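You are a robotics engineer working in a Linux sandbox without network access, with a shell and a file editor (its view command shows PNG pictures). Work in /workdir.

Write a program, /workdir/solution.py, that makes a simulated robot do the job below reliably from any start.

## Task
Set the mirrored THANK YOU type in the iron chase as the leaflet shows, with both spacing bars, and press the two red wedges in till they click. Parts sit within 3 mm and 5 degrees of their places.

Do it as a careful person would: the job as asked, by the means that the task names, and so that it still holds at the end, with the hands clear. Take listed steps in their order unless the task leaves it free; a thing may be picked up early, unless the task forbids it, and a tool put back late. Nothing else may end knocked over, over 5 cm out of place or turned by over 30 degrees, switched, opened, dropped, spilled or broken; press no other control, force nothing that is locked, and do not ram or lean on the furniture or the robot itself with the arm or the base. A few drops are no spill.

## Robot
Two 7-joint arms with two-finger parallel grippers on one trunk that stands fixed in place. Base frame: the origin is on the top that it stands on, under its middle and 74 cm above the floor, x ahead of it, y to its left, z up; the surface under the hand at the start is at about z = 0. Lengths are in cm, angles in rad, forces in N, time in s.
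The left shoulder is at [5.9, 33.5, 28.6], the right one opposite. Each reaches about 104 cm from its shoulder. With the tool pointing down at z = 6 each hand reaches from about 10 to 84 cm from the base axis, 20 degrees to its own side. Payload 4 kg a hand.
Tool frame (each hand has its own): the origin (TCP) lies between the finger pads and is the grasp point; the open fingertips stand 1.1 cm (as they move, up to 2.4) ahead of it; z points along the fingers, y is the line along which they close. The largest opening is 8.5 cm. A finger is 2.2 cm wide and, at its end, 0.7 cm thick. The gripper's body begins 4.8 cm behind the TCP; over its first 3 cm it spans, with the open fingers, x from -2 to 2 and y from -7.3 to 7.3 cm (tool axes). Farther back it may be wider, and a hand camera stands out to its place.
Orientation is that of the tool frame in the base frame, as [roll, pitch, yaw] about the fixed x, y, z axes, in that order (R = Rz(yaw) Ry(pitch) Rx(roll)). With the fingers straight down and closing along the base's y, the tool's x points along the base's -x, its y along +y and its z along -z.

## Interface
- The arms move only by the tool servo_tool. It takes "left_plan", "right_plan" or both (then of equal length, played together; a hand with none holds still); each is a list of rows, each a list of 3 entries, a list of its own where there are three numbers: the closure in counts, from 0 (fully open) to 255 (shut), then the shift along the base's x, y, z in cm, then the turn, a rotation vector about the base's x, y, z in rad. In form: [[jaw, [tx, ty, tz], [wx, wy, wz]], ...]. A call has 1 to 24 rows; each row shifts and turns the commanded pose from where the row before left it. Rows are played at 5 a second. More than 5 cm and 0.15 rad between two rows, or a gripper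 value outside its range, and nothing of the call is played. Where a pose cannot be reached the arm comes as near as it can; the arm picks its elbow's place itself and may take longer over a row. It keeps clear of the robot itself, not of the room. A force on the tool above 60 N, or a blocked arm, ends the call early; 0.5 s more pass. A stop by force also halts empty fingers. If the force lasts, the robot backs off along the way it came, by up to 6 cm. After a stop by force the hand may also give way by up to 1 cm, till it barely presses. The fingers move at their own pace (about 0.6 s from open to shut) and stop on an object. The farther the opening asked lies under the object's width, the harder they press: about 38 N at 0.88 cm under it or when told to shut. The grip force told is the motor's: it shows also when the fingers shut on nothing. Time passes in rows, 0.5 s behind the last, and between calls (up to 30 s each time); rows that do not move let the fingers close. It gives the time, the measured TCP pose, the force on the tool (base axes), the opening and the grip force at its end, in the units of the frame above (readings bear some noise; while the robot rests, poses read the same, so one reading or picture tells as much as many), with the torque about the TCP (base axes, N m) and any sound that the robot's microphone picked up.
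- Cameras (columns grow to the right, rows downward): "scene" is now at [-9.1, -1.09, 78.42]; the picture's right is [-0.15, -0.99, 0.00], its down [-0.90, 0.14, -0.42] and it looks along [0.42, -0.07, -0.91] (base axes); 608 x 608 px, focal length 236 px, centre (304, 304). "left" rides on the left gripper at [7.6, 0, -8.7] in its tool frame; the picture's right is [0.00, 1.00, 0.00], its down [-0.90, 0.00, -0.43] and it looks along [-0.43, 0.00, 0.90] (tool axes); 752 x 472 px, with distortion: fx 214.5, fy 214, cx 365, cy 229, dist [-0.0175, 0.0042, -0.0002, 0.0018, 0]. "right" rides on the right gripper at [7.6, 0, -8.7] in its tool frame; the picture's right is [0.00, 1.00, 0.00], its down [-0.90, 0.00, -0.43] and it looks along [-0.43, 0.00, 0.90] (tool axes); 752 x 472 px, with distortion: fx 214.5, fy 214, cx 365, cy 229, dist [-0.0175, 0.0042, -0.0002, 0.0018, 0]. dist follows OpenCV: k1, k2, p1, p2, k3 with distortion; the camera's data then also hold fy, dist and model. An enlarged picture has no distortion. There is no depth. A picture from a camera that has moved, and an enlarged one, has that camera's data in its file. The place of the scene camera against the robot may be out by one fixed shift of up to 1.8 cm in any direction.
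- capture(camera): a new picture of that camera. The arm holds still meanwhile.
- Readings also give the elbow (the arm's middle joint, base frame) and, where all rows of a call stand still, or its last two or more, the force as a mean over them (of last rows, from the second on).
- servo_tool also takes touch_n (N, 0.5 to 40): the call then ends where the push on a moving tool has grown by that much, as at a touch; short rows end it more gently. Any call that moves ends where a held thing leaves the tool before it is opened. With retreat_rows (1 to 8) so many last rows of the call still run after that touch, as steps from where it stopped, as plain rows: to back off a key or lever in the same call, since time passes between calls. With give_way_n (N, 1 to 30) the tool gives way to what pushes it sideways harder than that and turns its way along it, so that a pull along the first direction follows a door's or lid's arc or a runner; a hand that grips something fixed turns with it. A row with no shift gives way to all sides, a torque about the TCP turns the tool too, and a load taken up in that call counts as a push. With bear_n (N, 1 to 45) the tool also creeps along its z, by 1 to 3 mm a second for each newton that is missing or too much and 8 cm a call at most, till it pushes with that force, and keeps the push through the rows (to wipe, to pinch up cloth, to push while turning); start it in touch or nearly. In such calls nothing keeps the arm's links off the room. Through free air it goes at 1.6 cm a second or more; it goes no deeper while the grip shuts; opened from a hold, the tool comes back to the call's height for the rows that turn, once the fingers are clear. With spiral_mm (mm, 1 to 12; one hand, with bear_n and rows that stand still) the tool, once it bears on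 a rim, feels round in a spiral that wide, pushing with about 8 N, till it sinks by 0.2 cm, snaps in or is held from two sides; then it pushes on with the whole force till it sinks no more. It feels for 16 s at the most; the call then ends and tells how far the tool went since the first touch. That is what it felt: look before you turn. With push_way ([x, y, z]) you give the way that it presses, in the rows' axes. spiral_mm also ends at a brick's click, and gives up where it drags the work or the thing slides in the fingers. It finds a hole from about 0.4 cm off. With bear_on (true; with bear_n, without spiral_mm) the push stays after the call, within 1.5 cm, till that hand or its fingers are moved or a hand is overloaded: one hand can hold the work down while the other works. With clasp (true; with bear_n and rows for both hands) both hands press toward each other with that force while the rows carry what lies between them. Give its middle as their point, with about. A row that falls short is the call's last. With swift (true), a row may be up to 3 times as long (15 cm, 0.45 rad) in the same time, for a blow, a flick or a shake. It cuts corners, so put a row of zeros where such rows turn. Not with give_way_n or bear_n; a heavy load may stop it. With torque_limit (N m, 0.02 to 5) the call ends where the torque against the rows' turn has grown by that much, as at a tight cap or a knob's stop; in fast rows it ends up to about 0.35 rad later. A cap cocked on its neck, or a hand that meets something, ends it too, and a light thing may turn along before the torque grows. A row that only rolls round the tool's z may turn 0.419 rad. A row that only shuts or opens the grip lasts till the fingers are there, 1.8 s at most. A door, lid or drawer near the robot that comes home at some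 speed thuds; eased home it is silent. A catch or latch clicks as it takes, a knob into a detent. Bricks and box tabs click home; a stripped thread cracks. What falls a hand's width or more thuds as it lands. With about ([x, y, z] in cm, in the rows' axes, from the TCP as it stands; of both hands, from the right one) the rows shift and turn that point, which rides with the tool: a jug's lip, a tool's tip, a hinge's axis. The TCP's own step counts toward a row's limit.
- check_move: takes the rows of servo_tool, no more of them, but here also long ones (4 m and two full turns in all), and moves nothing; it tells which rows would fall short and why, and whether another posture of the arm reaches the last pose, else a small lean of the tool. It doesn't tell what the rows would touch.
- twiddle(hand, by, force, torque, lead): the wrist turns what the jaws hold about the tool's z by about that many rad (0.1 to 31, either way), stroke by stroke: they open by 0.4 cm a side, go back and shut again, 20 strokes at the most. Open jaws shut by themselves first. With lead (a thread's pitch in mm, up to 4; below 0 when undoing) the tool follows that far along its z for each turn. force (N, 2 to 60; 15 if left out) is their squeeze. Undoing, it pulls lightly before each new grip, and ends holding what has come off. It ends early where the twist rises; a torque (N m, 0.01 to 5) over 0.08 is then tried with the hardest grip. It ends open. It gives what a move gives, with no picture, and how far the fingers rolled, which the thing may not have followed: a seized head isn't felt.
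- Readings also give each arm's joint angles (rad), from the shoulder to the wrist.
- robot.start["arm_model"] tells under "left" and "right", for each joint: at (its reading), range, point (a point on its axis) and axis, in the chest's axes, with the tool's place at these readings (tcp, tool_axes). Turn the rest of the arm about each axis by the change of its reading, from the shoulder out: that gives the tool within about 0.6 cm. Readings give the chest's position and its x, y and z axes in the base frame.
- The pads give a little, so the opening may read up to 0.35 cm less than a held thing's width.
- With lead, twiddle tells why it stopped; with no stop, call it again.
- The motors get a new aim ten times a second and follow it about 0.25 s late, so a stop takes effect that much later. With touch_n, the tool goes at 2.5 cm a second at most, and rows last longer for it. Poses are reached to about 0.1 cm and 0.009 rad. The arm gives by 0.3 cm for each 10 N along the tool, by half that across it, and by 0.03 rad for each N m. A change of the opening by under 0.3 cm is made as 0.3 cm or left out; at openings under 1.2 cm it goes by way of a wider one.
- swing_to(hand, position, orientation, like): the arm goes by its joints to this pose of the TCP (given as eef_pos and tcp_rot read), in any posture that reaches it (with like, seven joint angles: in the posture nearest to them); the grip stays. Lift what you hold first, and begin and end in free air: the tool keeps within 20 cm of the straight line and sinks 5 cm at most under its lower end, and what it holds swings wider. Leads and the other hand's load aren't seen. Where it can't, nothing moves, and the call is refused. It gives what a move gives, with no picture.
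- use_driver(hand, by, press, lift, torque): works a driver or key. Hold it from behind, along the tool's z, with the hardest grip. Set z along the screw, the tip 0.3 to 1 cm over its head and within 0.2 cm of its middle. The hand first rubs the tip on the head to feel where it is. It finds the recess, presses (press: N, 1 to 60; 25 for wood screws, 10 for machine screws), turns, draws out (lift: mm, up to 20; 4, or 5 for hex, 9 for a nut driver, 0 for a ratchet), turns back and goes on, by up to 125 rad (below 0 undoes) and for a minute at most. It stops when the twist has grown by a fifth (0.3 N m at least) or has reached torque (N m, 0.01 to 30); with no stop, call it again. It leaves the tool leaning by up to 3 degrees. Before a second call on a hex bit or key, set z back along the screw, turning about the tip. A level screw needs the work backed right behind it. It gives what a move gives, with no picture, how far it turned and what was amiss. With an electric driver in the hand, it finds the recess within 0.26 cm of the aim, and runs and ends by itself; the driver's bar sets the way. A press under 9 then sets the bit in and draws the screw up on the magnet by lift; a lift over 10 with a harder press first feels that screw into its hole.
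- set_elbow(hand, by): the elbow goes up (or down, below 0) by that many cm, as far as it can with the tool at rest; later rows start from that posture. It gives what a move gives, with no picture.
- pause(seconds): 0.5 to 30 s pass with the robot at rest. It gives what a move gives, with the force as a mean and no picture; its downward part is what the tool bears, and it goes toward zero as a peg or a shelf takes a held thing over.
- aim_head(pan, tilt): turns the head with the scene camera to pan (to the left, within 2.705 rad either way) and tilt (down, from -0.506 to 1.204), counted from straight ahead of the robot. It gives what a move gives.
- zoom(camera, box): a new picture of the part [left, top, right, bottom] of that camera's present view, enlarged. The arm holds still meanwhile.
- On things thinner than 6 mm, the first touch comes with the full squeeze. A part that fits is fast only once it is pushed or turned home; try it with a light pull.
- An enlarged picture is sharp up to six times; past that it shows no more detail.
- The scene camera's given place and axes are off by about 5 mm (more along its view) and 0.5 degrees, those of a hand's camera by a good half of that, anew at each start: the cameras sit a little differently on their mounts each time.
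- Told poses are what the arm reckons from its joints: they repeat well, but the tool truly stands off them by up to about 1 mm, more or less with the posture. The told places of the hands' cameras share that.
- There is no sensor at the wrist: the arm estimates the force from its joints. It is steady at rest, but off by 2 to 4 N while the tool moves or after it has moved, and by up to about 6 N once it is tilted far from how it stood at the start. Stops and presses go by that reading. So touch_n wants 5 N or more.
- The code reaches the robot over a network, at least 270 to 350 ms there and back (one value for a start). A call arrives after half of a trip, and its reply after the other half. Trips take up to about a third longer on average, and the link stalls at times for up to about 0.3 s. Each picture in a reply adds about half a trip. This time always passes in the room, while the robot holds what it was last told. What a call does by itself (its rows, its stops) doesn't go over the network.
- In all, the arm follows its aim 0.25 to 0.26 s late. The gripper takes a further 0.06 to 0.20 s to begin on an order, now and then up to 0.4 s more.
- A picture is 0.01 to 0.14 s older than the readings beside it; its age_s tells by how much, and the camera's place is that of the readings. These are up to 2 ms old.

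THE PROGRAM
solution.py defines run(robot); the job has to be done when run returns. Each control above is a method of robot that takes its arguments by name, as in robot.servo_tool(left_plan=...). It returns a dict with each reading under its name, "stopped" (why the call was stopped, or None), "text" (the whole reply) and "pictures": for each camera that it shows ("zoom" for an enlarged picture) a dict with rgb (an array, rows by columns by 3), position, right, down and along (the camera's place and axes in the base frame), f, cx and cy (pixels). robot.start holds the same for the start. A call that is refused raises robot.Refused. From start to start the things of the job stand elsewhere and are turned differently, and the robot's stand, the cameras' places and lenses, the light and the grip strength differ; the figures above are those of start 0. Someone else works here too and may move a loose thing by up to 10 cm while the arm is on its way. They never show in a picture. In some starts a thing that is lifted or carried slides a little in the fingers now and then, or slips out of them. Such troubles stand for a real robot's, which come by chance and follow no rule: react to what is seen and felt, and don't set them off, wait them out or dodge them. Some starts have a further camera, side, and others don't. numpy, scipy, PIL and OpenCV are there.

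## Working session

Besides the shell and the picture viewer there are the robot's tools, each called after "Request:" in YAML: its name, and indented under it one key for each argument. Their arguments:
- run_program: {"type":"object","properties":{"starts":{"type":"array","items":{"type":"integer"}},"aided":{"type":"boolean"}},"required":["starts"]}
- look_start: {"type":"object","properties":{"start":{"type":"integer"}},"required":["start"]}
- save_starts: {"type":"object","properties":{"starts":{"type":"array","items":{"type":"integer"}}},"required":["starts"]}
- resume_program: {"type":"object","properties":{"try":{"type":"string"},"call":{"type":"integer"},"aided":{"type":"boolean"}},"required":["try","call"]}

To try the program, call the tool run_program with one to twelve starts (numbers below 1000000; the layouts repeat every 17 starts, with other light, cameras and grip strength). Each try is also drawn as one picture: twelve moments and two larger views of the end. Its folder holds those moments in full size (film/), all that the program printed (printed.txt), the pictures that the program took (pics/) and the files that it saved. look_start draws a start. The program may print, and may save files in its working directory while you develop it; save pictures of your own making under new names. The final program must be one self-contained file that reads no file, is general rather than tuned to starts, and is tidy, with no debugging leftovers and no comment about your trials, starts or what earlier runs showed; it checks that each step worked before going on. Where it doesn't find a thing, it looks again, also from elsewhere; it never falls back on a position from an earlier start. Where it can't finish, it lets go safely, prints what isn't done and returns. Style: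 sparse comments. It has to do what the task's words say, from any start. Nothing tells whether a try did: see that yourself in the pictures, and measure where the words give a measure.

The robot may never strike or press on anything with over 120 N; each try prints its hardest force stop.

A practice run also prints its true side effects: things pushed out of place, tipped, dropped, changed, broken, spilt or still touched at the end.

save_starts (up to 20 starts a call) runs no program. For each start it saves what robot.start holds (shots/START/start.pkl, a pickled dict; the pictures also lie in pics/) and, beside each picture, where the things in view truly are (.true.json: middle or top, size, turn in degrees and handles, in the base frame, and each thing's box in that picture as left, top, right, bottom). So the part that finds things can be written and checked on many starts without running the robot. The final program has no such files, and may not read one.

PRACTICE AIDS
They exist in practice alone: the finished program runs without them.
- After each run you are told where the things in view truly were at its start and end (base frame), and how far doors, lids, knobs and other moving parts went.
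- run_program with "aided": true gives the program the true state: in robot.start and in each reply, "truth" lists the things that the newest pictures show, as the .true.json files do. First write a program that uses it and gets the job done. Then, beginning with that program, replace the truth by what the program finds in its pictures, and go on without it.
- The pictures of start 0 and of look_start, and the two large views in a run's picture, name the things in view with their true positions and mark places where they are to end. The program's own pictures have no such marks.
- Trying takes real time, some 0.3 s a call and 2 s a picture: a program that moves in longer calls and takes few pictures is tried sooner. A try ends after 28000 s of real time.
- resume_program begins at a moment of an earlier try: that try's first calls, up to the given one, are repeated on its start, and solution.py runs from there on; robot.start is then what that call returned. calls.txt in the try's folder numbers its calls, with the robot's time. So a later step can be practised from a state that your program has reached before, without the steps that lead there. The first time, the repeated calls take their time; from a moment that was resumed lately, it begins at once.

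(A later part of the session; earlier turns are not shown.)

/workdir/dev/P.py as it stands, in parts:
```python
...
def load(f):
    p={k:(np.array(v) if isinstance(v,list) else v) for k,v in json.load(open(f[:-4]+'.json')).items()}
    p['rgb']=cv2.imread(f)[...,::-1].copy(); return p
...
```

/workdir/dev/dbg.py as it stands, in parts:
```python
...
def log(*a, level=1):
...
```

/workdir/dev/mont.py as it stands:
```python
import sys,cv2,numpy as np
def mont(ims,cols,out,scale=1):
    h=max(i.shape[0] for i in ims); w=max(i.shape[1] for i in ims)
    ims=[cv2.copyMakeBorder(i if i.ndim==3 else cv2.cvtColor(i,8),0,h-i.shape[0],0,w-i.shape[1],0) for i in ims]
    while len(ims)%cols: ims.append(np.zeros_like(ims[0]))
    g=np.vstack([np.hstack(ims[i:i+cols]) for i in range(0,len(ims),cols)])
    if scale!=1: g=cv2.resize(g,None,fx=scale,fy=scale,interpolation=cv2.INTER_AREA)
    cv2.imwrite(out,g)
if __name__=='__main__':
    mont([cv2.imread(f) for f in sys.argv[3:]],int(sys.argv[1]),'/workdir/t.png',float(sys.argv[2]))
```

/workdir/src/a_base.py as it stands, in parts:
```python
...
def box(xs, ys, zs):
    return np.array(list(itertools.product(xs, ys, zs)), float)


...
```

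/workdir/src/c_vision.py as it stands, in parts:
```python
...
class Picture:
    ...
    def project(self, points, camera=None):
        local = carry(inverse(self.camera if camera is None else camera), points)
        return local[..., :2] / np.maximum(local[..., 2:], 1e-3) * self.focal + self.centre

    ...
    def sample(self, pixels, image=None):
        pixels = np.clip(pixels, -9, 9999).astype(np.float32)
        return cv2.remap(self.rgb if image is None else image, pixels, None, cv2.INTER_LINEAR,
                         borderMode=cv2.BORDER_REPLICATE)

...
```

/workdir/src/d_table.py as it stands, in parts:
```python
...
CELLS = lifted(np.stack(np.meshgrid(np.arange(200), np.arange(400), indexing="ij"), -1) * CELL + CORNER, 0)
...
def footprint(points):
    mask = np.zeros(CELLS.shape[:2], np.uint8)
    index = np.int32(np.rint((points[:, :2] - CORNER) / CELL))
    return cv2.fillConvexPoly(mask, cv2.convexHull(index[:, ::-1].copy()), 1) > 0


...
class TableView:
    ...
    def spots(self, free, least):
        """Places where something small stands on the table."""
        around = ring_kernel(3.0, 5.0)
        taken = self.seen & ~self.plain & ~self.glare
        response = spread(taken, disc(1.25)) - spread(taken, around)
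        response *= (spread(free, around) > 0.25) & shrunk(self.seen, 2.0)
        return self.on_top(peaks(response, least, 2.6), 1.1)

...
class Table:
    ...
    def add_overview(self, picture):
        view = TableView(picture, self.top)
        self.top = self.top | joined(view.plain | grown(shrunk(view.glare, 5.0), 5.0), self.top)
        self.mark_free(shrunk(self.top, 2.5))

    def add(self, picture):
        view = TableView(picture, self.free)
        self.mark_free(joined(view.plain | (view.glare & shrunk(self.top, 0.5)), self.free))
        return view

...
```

View /workdir/t.png

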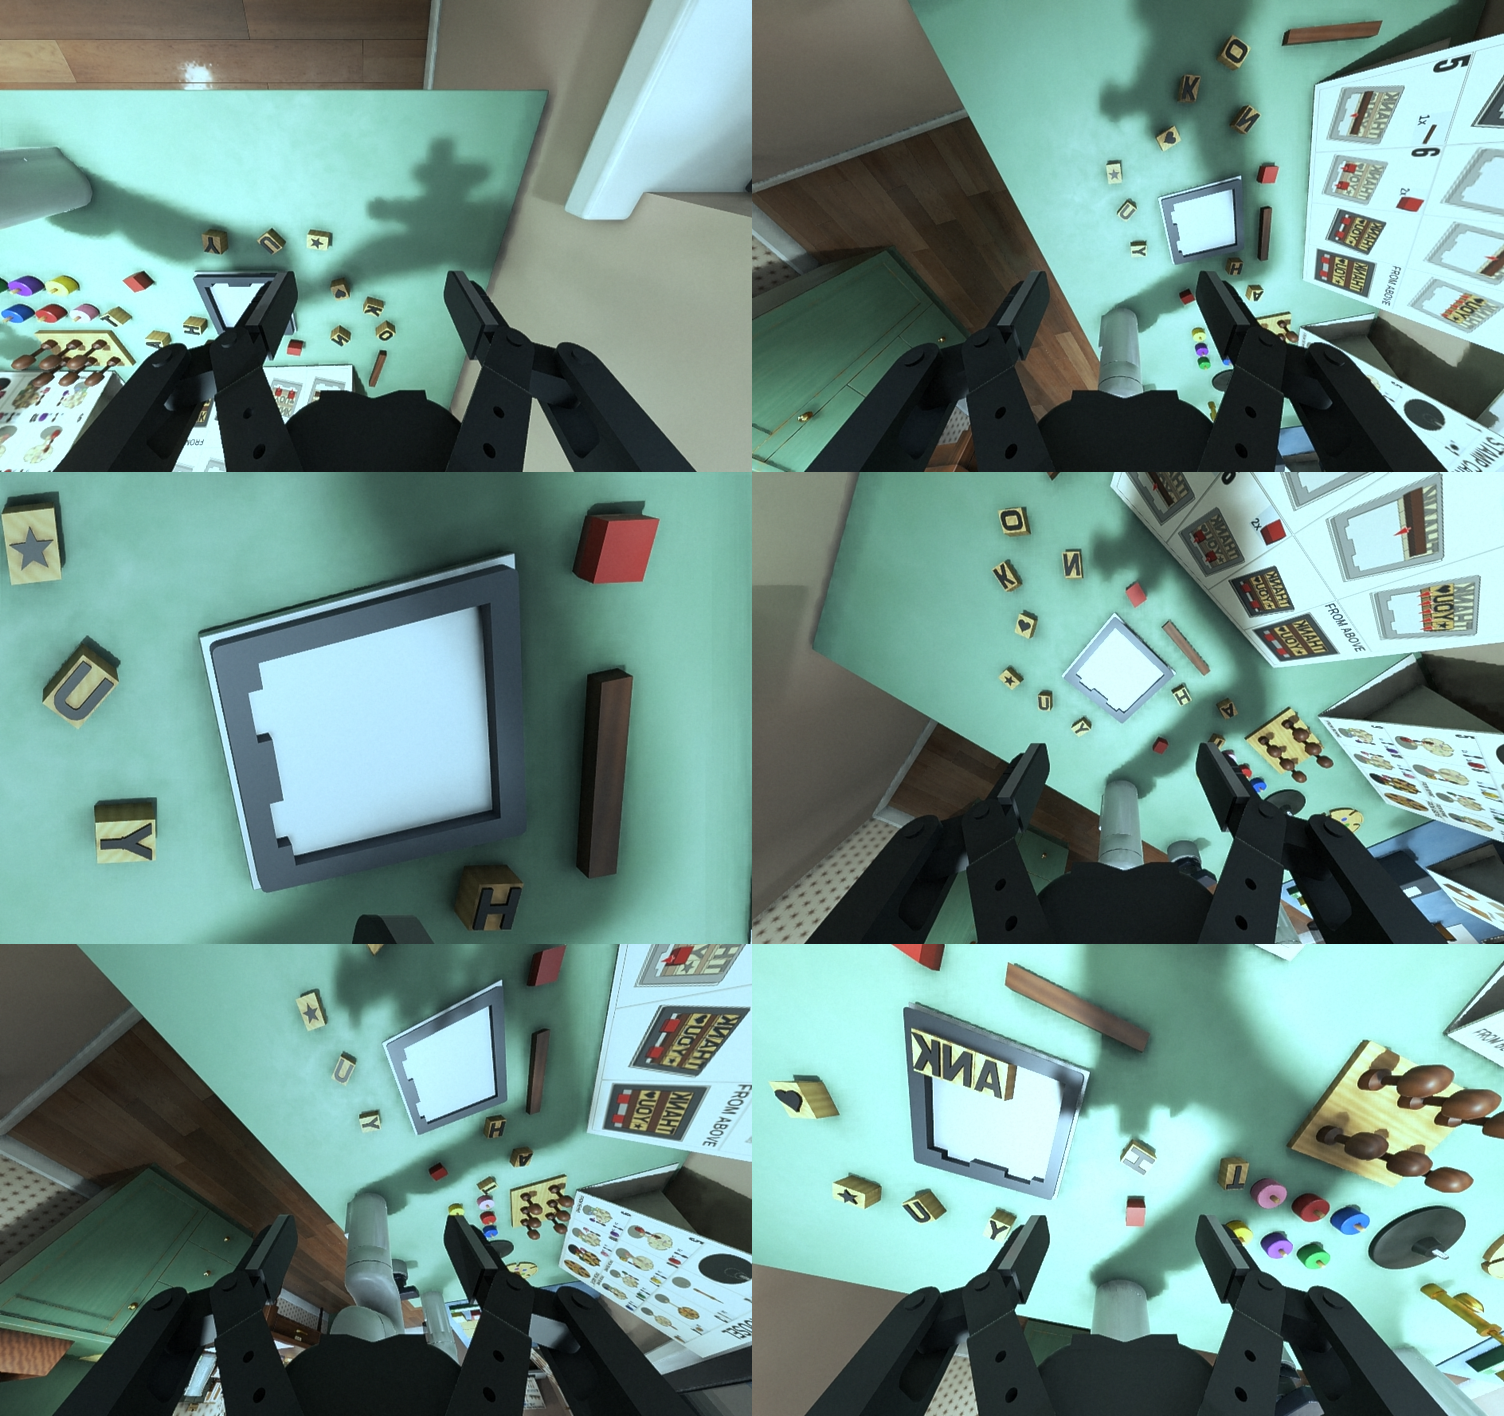

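```bash
cd /workdir/dev && cat > u71b.py <<'E'
from P import *
r='/workdir/runs/028_start71/pics/'
T=Table(); T.add_overview(Picture(load(r+'000_scene.png')))
ims=[]
for n in ('001_zoom','051_zoom','068_zoom','262_zoom','450_zoom'):
    p=Picture(load(r+n+'.png'))
    pixels=p.project(CELLS); colour=p.sample(pixels,cv2.GaussianBlur(p.rgb,(0,0),.8)); green=np.log(colour+12)@[-.7,1,-.3]
    known=T.free.copy()
    v=T.add(p)
    s=green[known&v.seen&~v.glare]
    U=footprint(np.array([16.3,64,0])+box((-1,1),(-1,1),(0,)))
    print(n,'table',np.percentile(s,[1,5,25,50,75,95]),'U',np.percentile(green[U],[5,50,95]),[x[:2].round().tolist() for x in v.spots(T.free,.47)][:14])
    im=colour[...,::-1].astype(np.uint8).copy(); m=im.copy(); m[v.plain]//=3; m[v.glare]=(255,0,255)
    ims+=[im[::-1,::-1][40:,20:260],m[::-1,::-1][40:,20:260]]
mont(ims,4,'/workdir/t.png',1.8)
E
python3 u71b.py
```

```text
001_zoom table [-0.07  0.1   0.18  0.24  0.29  0.31] U [0.09 0.18 0.26] [[17.0, 105.0], [-6.0, 37.0], [17.0, 54.0], [27.0, 75.0], [28.0, 104.0], [-11.0, 110.0], [7.0, 104.0], [-4.0, 110.0], [-2.0, 106.0], [-6.0, 56.0], [-6.0, 63.0], [-7.0, 85.0], [-7.0, 91.0]]
051_zoom table [-0.04  0.08  0.13  0.22  0.25  0.3 ] U [0.12 0.14 0.24] [[24.0, 37.0], [43.0, 63.0], [37.0, 43.0], [58.0, 57.0], [59.0, 60.0], [59.0, 70.0], [57.0, 39.0], [60.0, 49.0], [59.0, 46.0], [44.0, 53.0], [-6.0, 51.0], [74.0, 77.0], [49.0, 83.0], [40.0, 74.0]]
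068_zoom table [-0.06  0.07  0.11  0.16  0.27  0.3 ] U [0.09 0.12 0.25] [[24.0, 37.0], [33.0, 15.0], [43.0, 64.0], [41.0, 33.0], [64.0, 54.0], [42.0, 9.0], [49.0, 9.0], [42.0, 15.0], [49.0, 15.0], [43.0, 21.0], [79.0, 37.0], [79.0, 40.0], [58.0, 49.0], [34.0, 23.0]]
262_zoom table [-0.09  0.01  0.12  0.15  0.24  0.29] U [0.11 0.12 0.2 ] [[24.0, 37.0], [43.0, 63.0], [33.0, 22.0], [41.0, 34.0], [57.0, 39.0], [58.0, 35.0], [61.0, 49.0], [60.0, 46.0], [43.0, 47.0], [44.0, 55.0], [-7.0, 86.0], [37.0, 43.0], [64.0, 44.0], [-7.0, 79.0]]
450_zoom table [-0.09  0.09  0.14  0.19  0.24  0.3 ] U [0.12 0.15 0.27] [[24.0, 37.0], [26.0, 15.0], [33.0, 15.0], [32.0, 22.0], [49.0, 15.0], [49.0, 20.0], [42.0, 21.0], [41.0, 15.0], [43.0, 50.0], [43.0, 45.0], [44.0, 56.0], [34.0, 27.0], [35.0, 55.0]]
```

View /workdir/t.png

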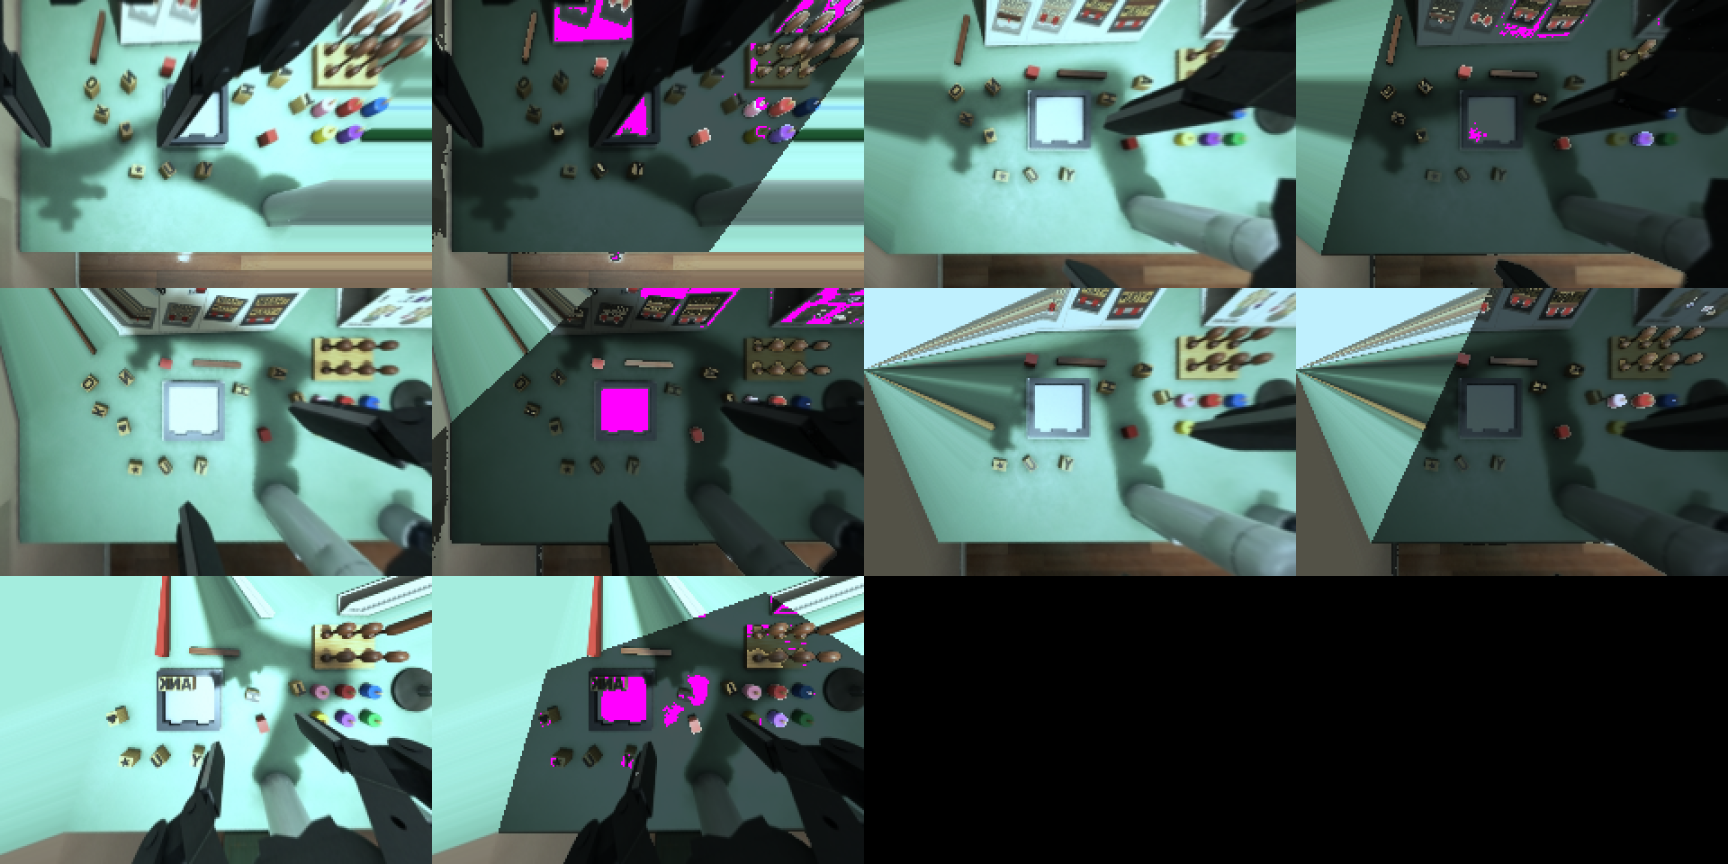

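```bash
cd /workdir && ls shots | sort -n | tr '\n' ' '; ls shots/0 shots/0/pics; head -c 1200 shots/0/pics/000_left.true.json; ls dev; df -h . | tail -1
```

```text
0 1 2 3 4 5 6 7 8 9 10 11 12 13 14 15 16 17 18 19 20 21 22 23 24 25 26 27 28 29 30 31 32 33 34 35 36 shots/0:
pics
start.pkl

shots/0/pics:
000_left.json
000_left.png
000_left.true.json
000_right.json
000_right.png
000_right.true.json
000_scene.json
000_scene.png
000_scene.true.json
{"time_s": 0.0, "things": [{"name": "iron chase", "centre": [33.9, -4.0, 0.9], "size": [16.8, 16.2, 1.8], "yaw": 180.0, "tilt": 0, "foot_top_z": [0.0, 1.8], "box": [173, 64, 293, 173]}, {"name": "letter t block", "centre": [13.8, -3.9, 1.2], "size": [2.4, 3.4, 2.3], "yaw": 67.0, "tilt": 0, "foot_top_z": [0.0, 2.3]}, {"name": "letter h block", "centre": [23.3, 11.8, 1.2], "size": [2.6, 3.4, 2.3], "yaw": -14.0, "tilt": 0, "foot_top_z": [0.0, 2.3], "box": [311, 28, 339, 60]}, {"name": "letter a block", "centre": [16.3, -20.6, 1.2], "size": [2.8, 3.4, 2.3], "yaw": -99.0, "tilt": 0, "foot_top_z": [0.0, 2.3], "box": [68, -17, 110, 4]}, {"name": "letter n block", "centre": [33.0, 16.2, 1.2], "size": [2.7, 3.4, 2.3], "yaw": -32.0, "tilt": 0, "foot_top_z": [0.0, 2.3], "box": [342, 102, 368, 130]}, {"name": "letter k block", "centre": [21.4, 24.6, 1.2], "size": [2.5, 3.4, 2.3], "yaw": -148.0, "tilt": 0, "foot_top_z": [0.0, 2.3], "box": [395, 7, 427, 47]}, {"name": "star block", "centre": [27.2, 20.4, 1.2], "size": [2.5, 3.4, 2.3], "yaw": -167.0, "tilt": 0, "foot_top_z": [0.0, 2.3], "box": [369, 61, 394, 88]}, {"name": "letter y block", "centre": [21.0, -15.4, 1.2], "size": [2.8, 3.4, 2.3], "P.py
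b.sh
blocks.pkl
d1.py
dbg.py
drop.py
drop2.py
e1.py
e10.py
e11.py
e12.py
e13.py
e2.py
e3.py
e4.py
e5.py
e6.py
e7.py
e8.py
e9.py
ed.py
f1.py
f2.py
f3.py
f4.py
f5.py
final.sh
g1.py
g10.py
g11.py
g12.py
g13.py
g14.py
g15.py
g16.py
g2.py
g3.py
g4.py
g5.py
g6.py
g7.py
g8.py
g9.py
lg.sh
mont.py
mounts.pkl
p1.py
p2.py
p3.py
p4.py
p5.py
probe.py
s2.py
show.py
tr.sh
u71.py
u71b.py
w1.py
xlib.py
/dev/vda        252G  7.5G   74G  10% /
```

Request:
save_starts:
  starts: [71,100,101,102,103,104,105,106,107,108,109,110,111,112,113,114,115,116,117,118]

```text
shots/71: start.pkl, pics/000_scene.true.json, pics/000_right.true.json, pics/000_left.true.json
shots/100: start.pkl, pics/000_scene.true.json, pics/000_right.true.json, pics/000_left.true.json
shots/101: start.pkl, pics/000_scene.true.json, pics/000_right.true.json, pics/000_left.true.json
shots/102: start.pkl, pics/000_scene.true.json, pics/000_right.true.json, pics/000_left.true.json
shots/103: start.pkl, pics/000_scene.true.json, pics/000_right.true.json, pics/000_left.true.json
shots/104: start.pkl, pics/000_scene.true.json, pics/000_right.true.json, pics/000_left.true.json
shots/105: start.pkl, pics/000_scene.true.json, pics/000_right.true.json, pics/000_left.true.json
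shots/106: start.pkl, pics/000_scene.true.json, pics/000_right.true.json, pics/000_left.true.json
shots/107: start.pkl, pics/000_scene.true.json, pics/000_right.true.json, pics/000_left.true.json
shots/108: start.pkl, pics/000_scene.true.json, pics/000_right.true.json, pics/000_left.true.json
shots/109: start.pkl, pics/000_scene.true.json, pics/000_right.true.json, pics/000_left.true.json
shots/110: start.pkl, pics/000_scene.true.json, pics/000_right.true.json, pics/000_left.true.json
shots/111: start.pkl, pics/000_scene.true.json, pics/000_right.true.json, pics/000_left.true.json
shots/112: start.pkl, pics/000_scene.true.json, pics/000_right.true.json, pics/000_left.true.json
shots/113: start.pkl, pics/000_scene.true.json, pics/000_right.true.json, pics/000_left.true.json
shots/114: start.pkl, pics/000_scene.true.json, pics/000_right.true.json, pics/000_left.true.json
shots/115: start.pkl, pics/000_scene.true.json, pics/000_right.true.json, pics/000_left.true.json
shots/116: start.pkl, pics/000_scene.true.json, pics/000_right.true.json, pics/000_left.true.json
shots/117: start.pkl, pics/000_scene.true.json, pics/000_right.true.json, pics/000_left.true.json
shots/118: start.pkl, pics/000_scene.true.json, pics/000_right.true.json, pics/000_left.true.json
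```

Request:
save_starts:
  starts: [119,120,121,122,123,124,125,126,127,128,129,130,131,132,133,134,135,136,137,138]

```text
shots/119: start.pkl, pics/000_scene.true.json, pics/000_right.true.json, pics/000_left.true.json
shots/120: start.pkl, pics/000_scene.true.json, pics/000_right.true.json, pics/000_left.true.json
shots/121: start.pkl, pics/000_scene.true.json, pics/000_right.true.json, pics/000_left.true.json
shots/122: start.pkl, pics/000_scene.true.json, pics/000_right.true.json, pics/000_left.true.json
shots/123: start.pkl, pics/000_scene.true.json, pics/000_right.true.json, pics/000_left.true.json
shots/124: start.pkl, pics/000_scene.true.json, pics/000_right.true.json, pics/000_left.true.json
shots/125: start.pkl, pics/000_scene.true.json, pics/000_right.true.json, pics/000_left.true.json
shots/126: start.pkl, pics/000_scene.true.json, pics/000_right.true.json, pics/000_left.true.json
shots/127: start.pkl, pics/000_scene.true.json, pics/000_right.true.json, pics/000_left.true.json
shots/128: start.pkl, pics/000_scene.true.json, pics/000_right.true.json, pics/000_left.true.json
shots/129: start.pkl, pics/000_scene.true.json, pics/000_right.true.json, pics/000_left.true.json
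shots/130: start.pkl, pics/000_scene.true.json, pics/000_right.true.json, pics/000_left.true.json
shots/131: start.pkl, pics/000_scene.true.json, pics/000_right.true.json, pics/000_left.true.json
shots/132: start.pkl, pics/000_scene.true.json, pics/000_right.true.json, pics/000_left.true.json
shots/133: start.pkl, pics/000_scene.true.json, pics/000_right.true.json, pics/000_left.true.json
shots/134: start.pkl, pics/000_scene.true.json, pics/000_right.true.json, pics/000_left.true.json
shots/135: start.pkl, pics/000_scene.true.json, pics/000_right.true.json, pics/000_left.true.json
shots/136: start.pkl, pics/000_scene.true.json, pics/000_right.true.json, pics/000_left.true.json
shots/137: start.pkl, pics/000_scene.true.json, pics/000_right.true.json, pics/000_left.true.json
shots/138: start.pkl, pics/000_scene.true.json, pics/000_right.true.json, pics/000_left.true.json
```

Request:
save_starts:
  starts: [139,140,141,142,143,144,145,146,147,148,149,150,151,152,153,154,155,156,157,158]

```text
shots/139: start.pkl, pics/000_scene.true.json, pics/000_right.true.json, pics/000_left.true.json
shots/140: start.pkl, pics/000_scene.true.json, pics/000_right.true.json, pics/000_left.true.json
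shots/141: start.pkl, pics/000_scene.true.json, pics/000_right.true.json, pics/000_left.true.json
shots/142: start.pkl, pics/000_scene.true.json, pics/000_right.true.json, pics/000_left.true.json
shots/143: start.pkl, pics/000_scene.true.json, pics/000_right.true.json, pics/000_left.true.json
shots/144: start.pkl, pics/000_scene.true.json, pics/000_right.true.json, pics/000_left.true.json
shots/145: start.pkl, pics/000_scene.true.json, pics/000_right.true.json, pics/000_left.true.json
shots/146: start.pkl, pics/000_scene.true.json, pics/000_right.true.json, pics/000_left.true.json
shots/147: start.pkl, pics/000_scene.true.json, pics/000_right.true.json, pics/000_left.true.json
shots/148: start.pkl, pics/000_scene.true.json, pics/000_right.true.json, pics/000_left.true.json
shots/149: start.pkl, pics/000_scene.true.json, pics/000_right.true.json, pics/000_left.true.json
shots/150: start.pkl, pics/000_scene.true.json, pics/000_right.true.json, pics/000_left.true.json
shots/151: start.pkl, pics/000_scene.true.json, pics/000_right.true.json, pics/000_left.true.json
shots/152: start.pkl, pics/000_scene.true.json, pics/000_right.true.json, pics/000_left.true.json
shots/153: start.pkl, pics/000_scene.true.json, pics/000_right.true.json, pics/000_left.true.json
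shots/154: start.pkl, pics/000_scene.true.json, pics/000_right.true.json, pics/000_left.true.json
shots/155: start.pkl, pics/000_scene.true.json, pics/000_right.true.json, pics/000_left.true.json
shots/156: start.pkl, pics/000_scene.true.json, pics/000_right.true.json, pics/000_left.true.json
shots/157: start.pkl, pics/000_scene.true.json, pics/000_right.true.json, pics/000_left.true.json
shots/158: start.pkl, pics/000_scene.true.json, pics/000_right.true.json, pics/000_left.true.json
```

Request:
save_starts:
  starts: [159,160,161,162,163,164,165,166,167,168,169,170,171,172,173,174,175,176,177,178]

```text
shots/159: start.pkl, pics/000_scene.true.json, pics/000_right.true.json, pics/000_left.true.json
shots/160: start.pkl, pics/000_scene.true.json, pics/000_right.true.json, pics/000_left.true.json
shots/161: start.pkl, pics/000_scene.true.json, pics/000_right.true.json, pics/000_left.true.json
shots/162: start.pkl, pics/000_scene.true.json, pics/000_right.true.json, pics/000_left.true.json
shots/163: start.pkl, pics/000_scene.true.json, pics/000_right.true.json, pics/000_left.true.json
shots/164: start.pkl, pics/000_scene.true.json, pics/000_right.true.json, pics/000_left.true.json
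shots/165: start.pkl, pics/000_scene.true.json, pics/000_right.true.json, pics/000_left.true.json
shots/166: start.pkl, pics/000_scene.true.json, pics/000_right.true.json, pics/000_left.true.json
shots/167: start.pkl, pics/000_scene.true.json, pics/000_right.true.json, pics/000_left.true.json
shots/168: start.pkl, pics/000_scene.true.json, pics/000_right.true.json, pics/000_left.true.json
shots/169: start.pkl, pics/000_scene.true.json, pics/000_right.true.json, pics/000_left.true.json
shots/170: start.pkl, pics/000_scene.true.json, pics/000_right.true.json, pics/000_left.true.json
shots/171: start.pkl, pics/000_scene.true.json, pics/000_right.true.json, pics/000_left.true.json
shots/172: start.pkl, pics/000_scene.true.json, pics/000_right.true.json, pics/000_left.true.json
shots/173: start.pkl, pics/000_scene.true.json, pics/000_right.true.json, pics/000_left.true.json
shots/174: start.pkl, pics/000_scene.true.json, pics/000_right.true.json, pics/000_left.true.json
shots/175: start.pkl, pics/000_scene.true.json, pics/000_right.true.json, pics/000_left.true.json
shots/176: start.pkl, pics/000_scene.true.json, pics/000_right.true.json, pics/000_left.true.json
shots/177: start.pkl, pics/000_scene.true.json, pics/000_right.true.json, pics/000_left.true.json
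shots/178: start.pkl, pics/000_scene.true.json, pics/000_right.true.json, pics/000_left.true.json
```

Request:
save_starts:
  starts: [179,180,181,182,183,184,185,186,187,188,189,190,191,192,193,194,195,196,197,198]

```text
shots/179: start.pkl, pics/000_scene.true.json, pics/000_right.true.json, pics/000_left.true.json
shots/180: start.pkl, pics/000_scene.true.json, pics/000_right.true.json, pics/000_left.true.json
shots/181: start.pkl, pics/000_scene.true.json, pics/000_right.true.json, pics/000_left.true.json
shots/182: start.pkl, pics/000_scene.true.json, pics/000_right.true.json, pics/000_left.true.json
shots/183: start.pkl, pics/000_scene.true.json, pics/000_right.true.json, pics/000_left.true.json
shots/184: start.pkl, pics/000_scene.true.json, pics/000_right.true.json, pics/000_left.true.json
shots/185: start.pkl, pics/000_scene.true.json, pics/000_right.true.json, pics/000_left.true.json
shots/186: start.pkl, pics/000_scene.true.json, pics/000_right.true.json, pics/000_left.true.json
shots/187: start.pkl, pics/000_scene.true.json, pics/000_right.true.json, pics/000_left.true.json
shots/188: start.pkl, pics/000_scene.true.json, pics/000_right.true.json, pics/000_left.true.json
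shots/189: start.pkl, pics/000_scene.true.json, pics/000_right.true.json, pics/000_left.true.json
shots/190: start.pkl, pics/000_scene.true.json, pics/000_right.true.json, pics/000_left.true.json
shots/191: start.pkl, pics/000_scene.true.json, pics/000_right.true.json, pics/000_left.true.json
shots/192: start.pkl, pics/000_scene.true.json, pics/000_right.true.json, pics/000_left.true.json
shots/193: start.pkl, pics/000_scene.true.json, pics/000_right.true.json, pics/000_left.true.json
shots/194: start.pkl, pics/000_scene.true.json, pics/000_right.true.json, pics/000_left.true.json
shots/195: start.pkl, pics/000_scene.true.json, pics/000_right.true.json, pics/000_left.true.json
shots/196: start.pkl, pics/000_scene.true.json, pics/000_right.true.json, pics/000_left.true.json
shots/197: start.pkl, pics/000_scene.true.json, pics/000_right.true.json, pics/000_left.true.json
shots/198: start.pkl, pics/000_scene.true.json, pics/000_right.true.json, pics/000_left.true.json
```

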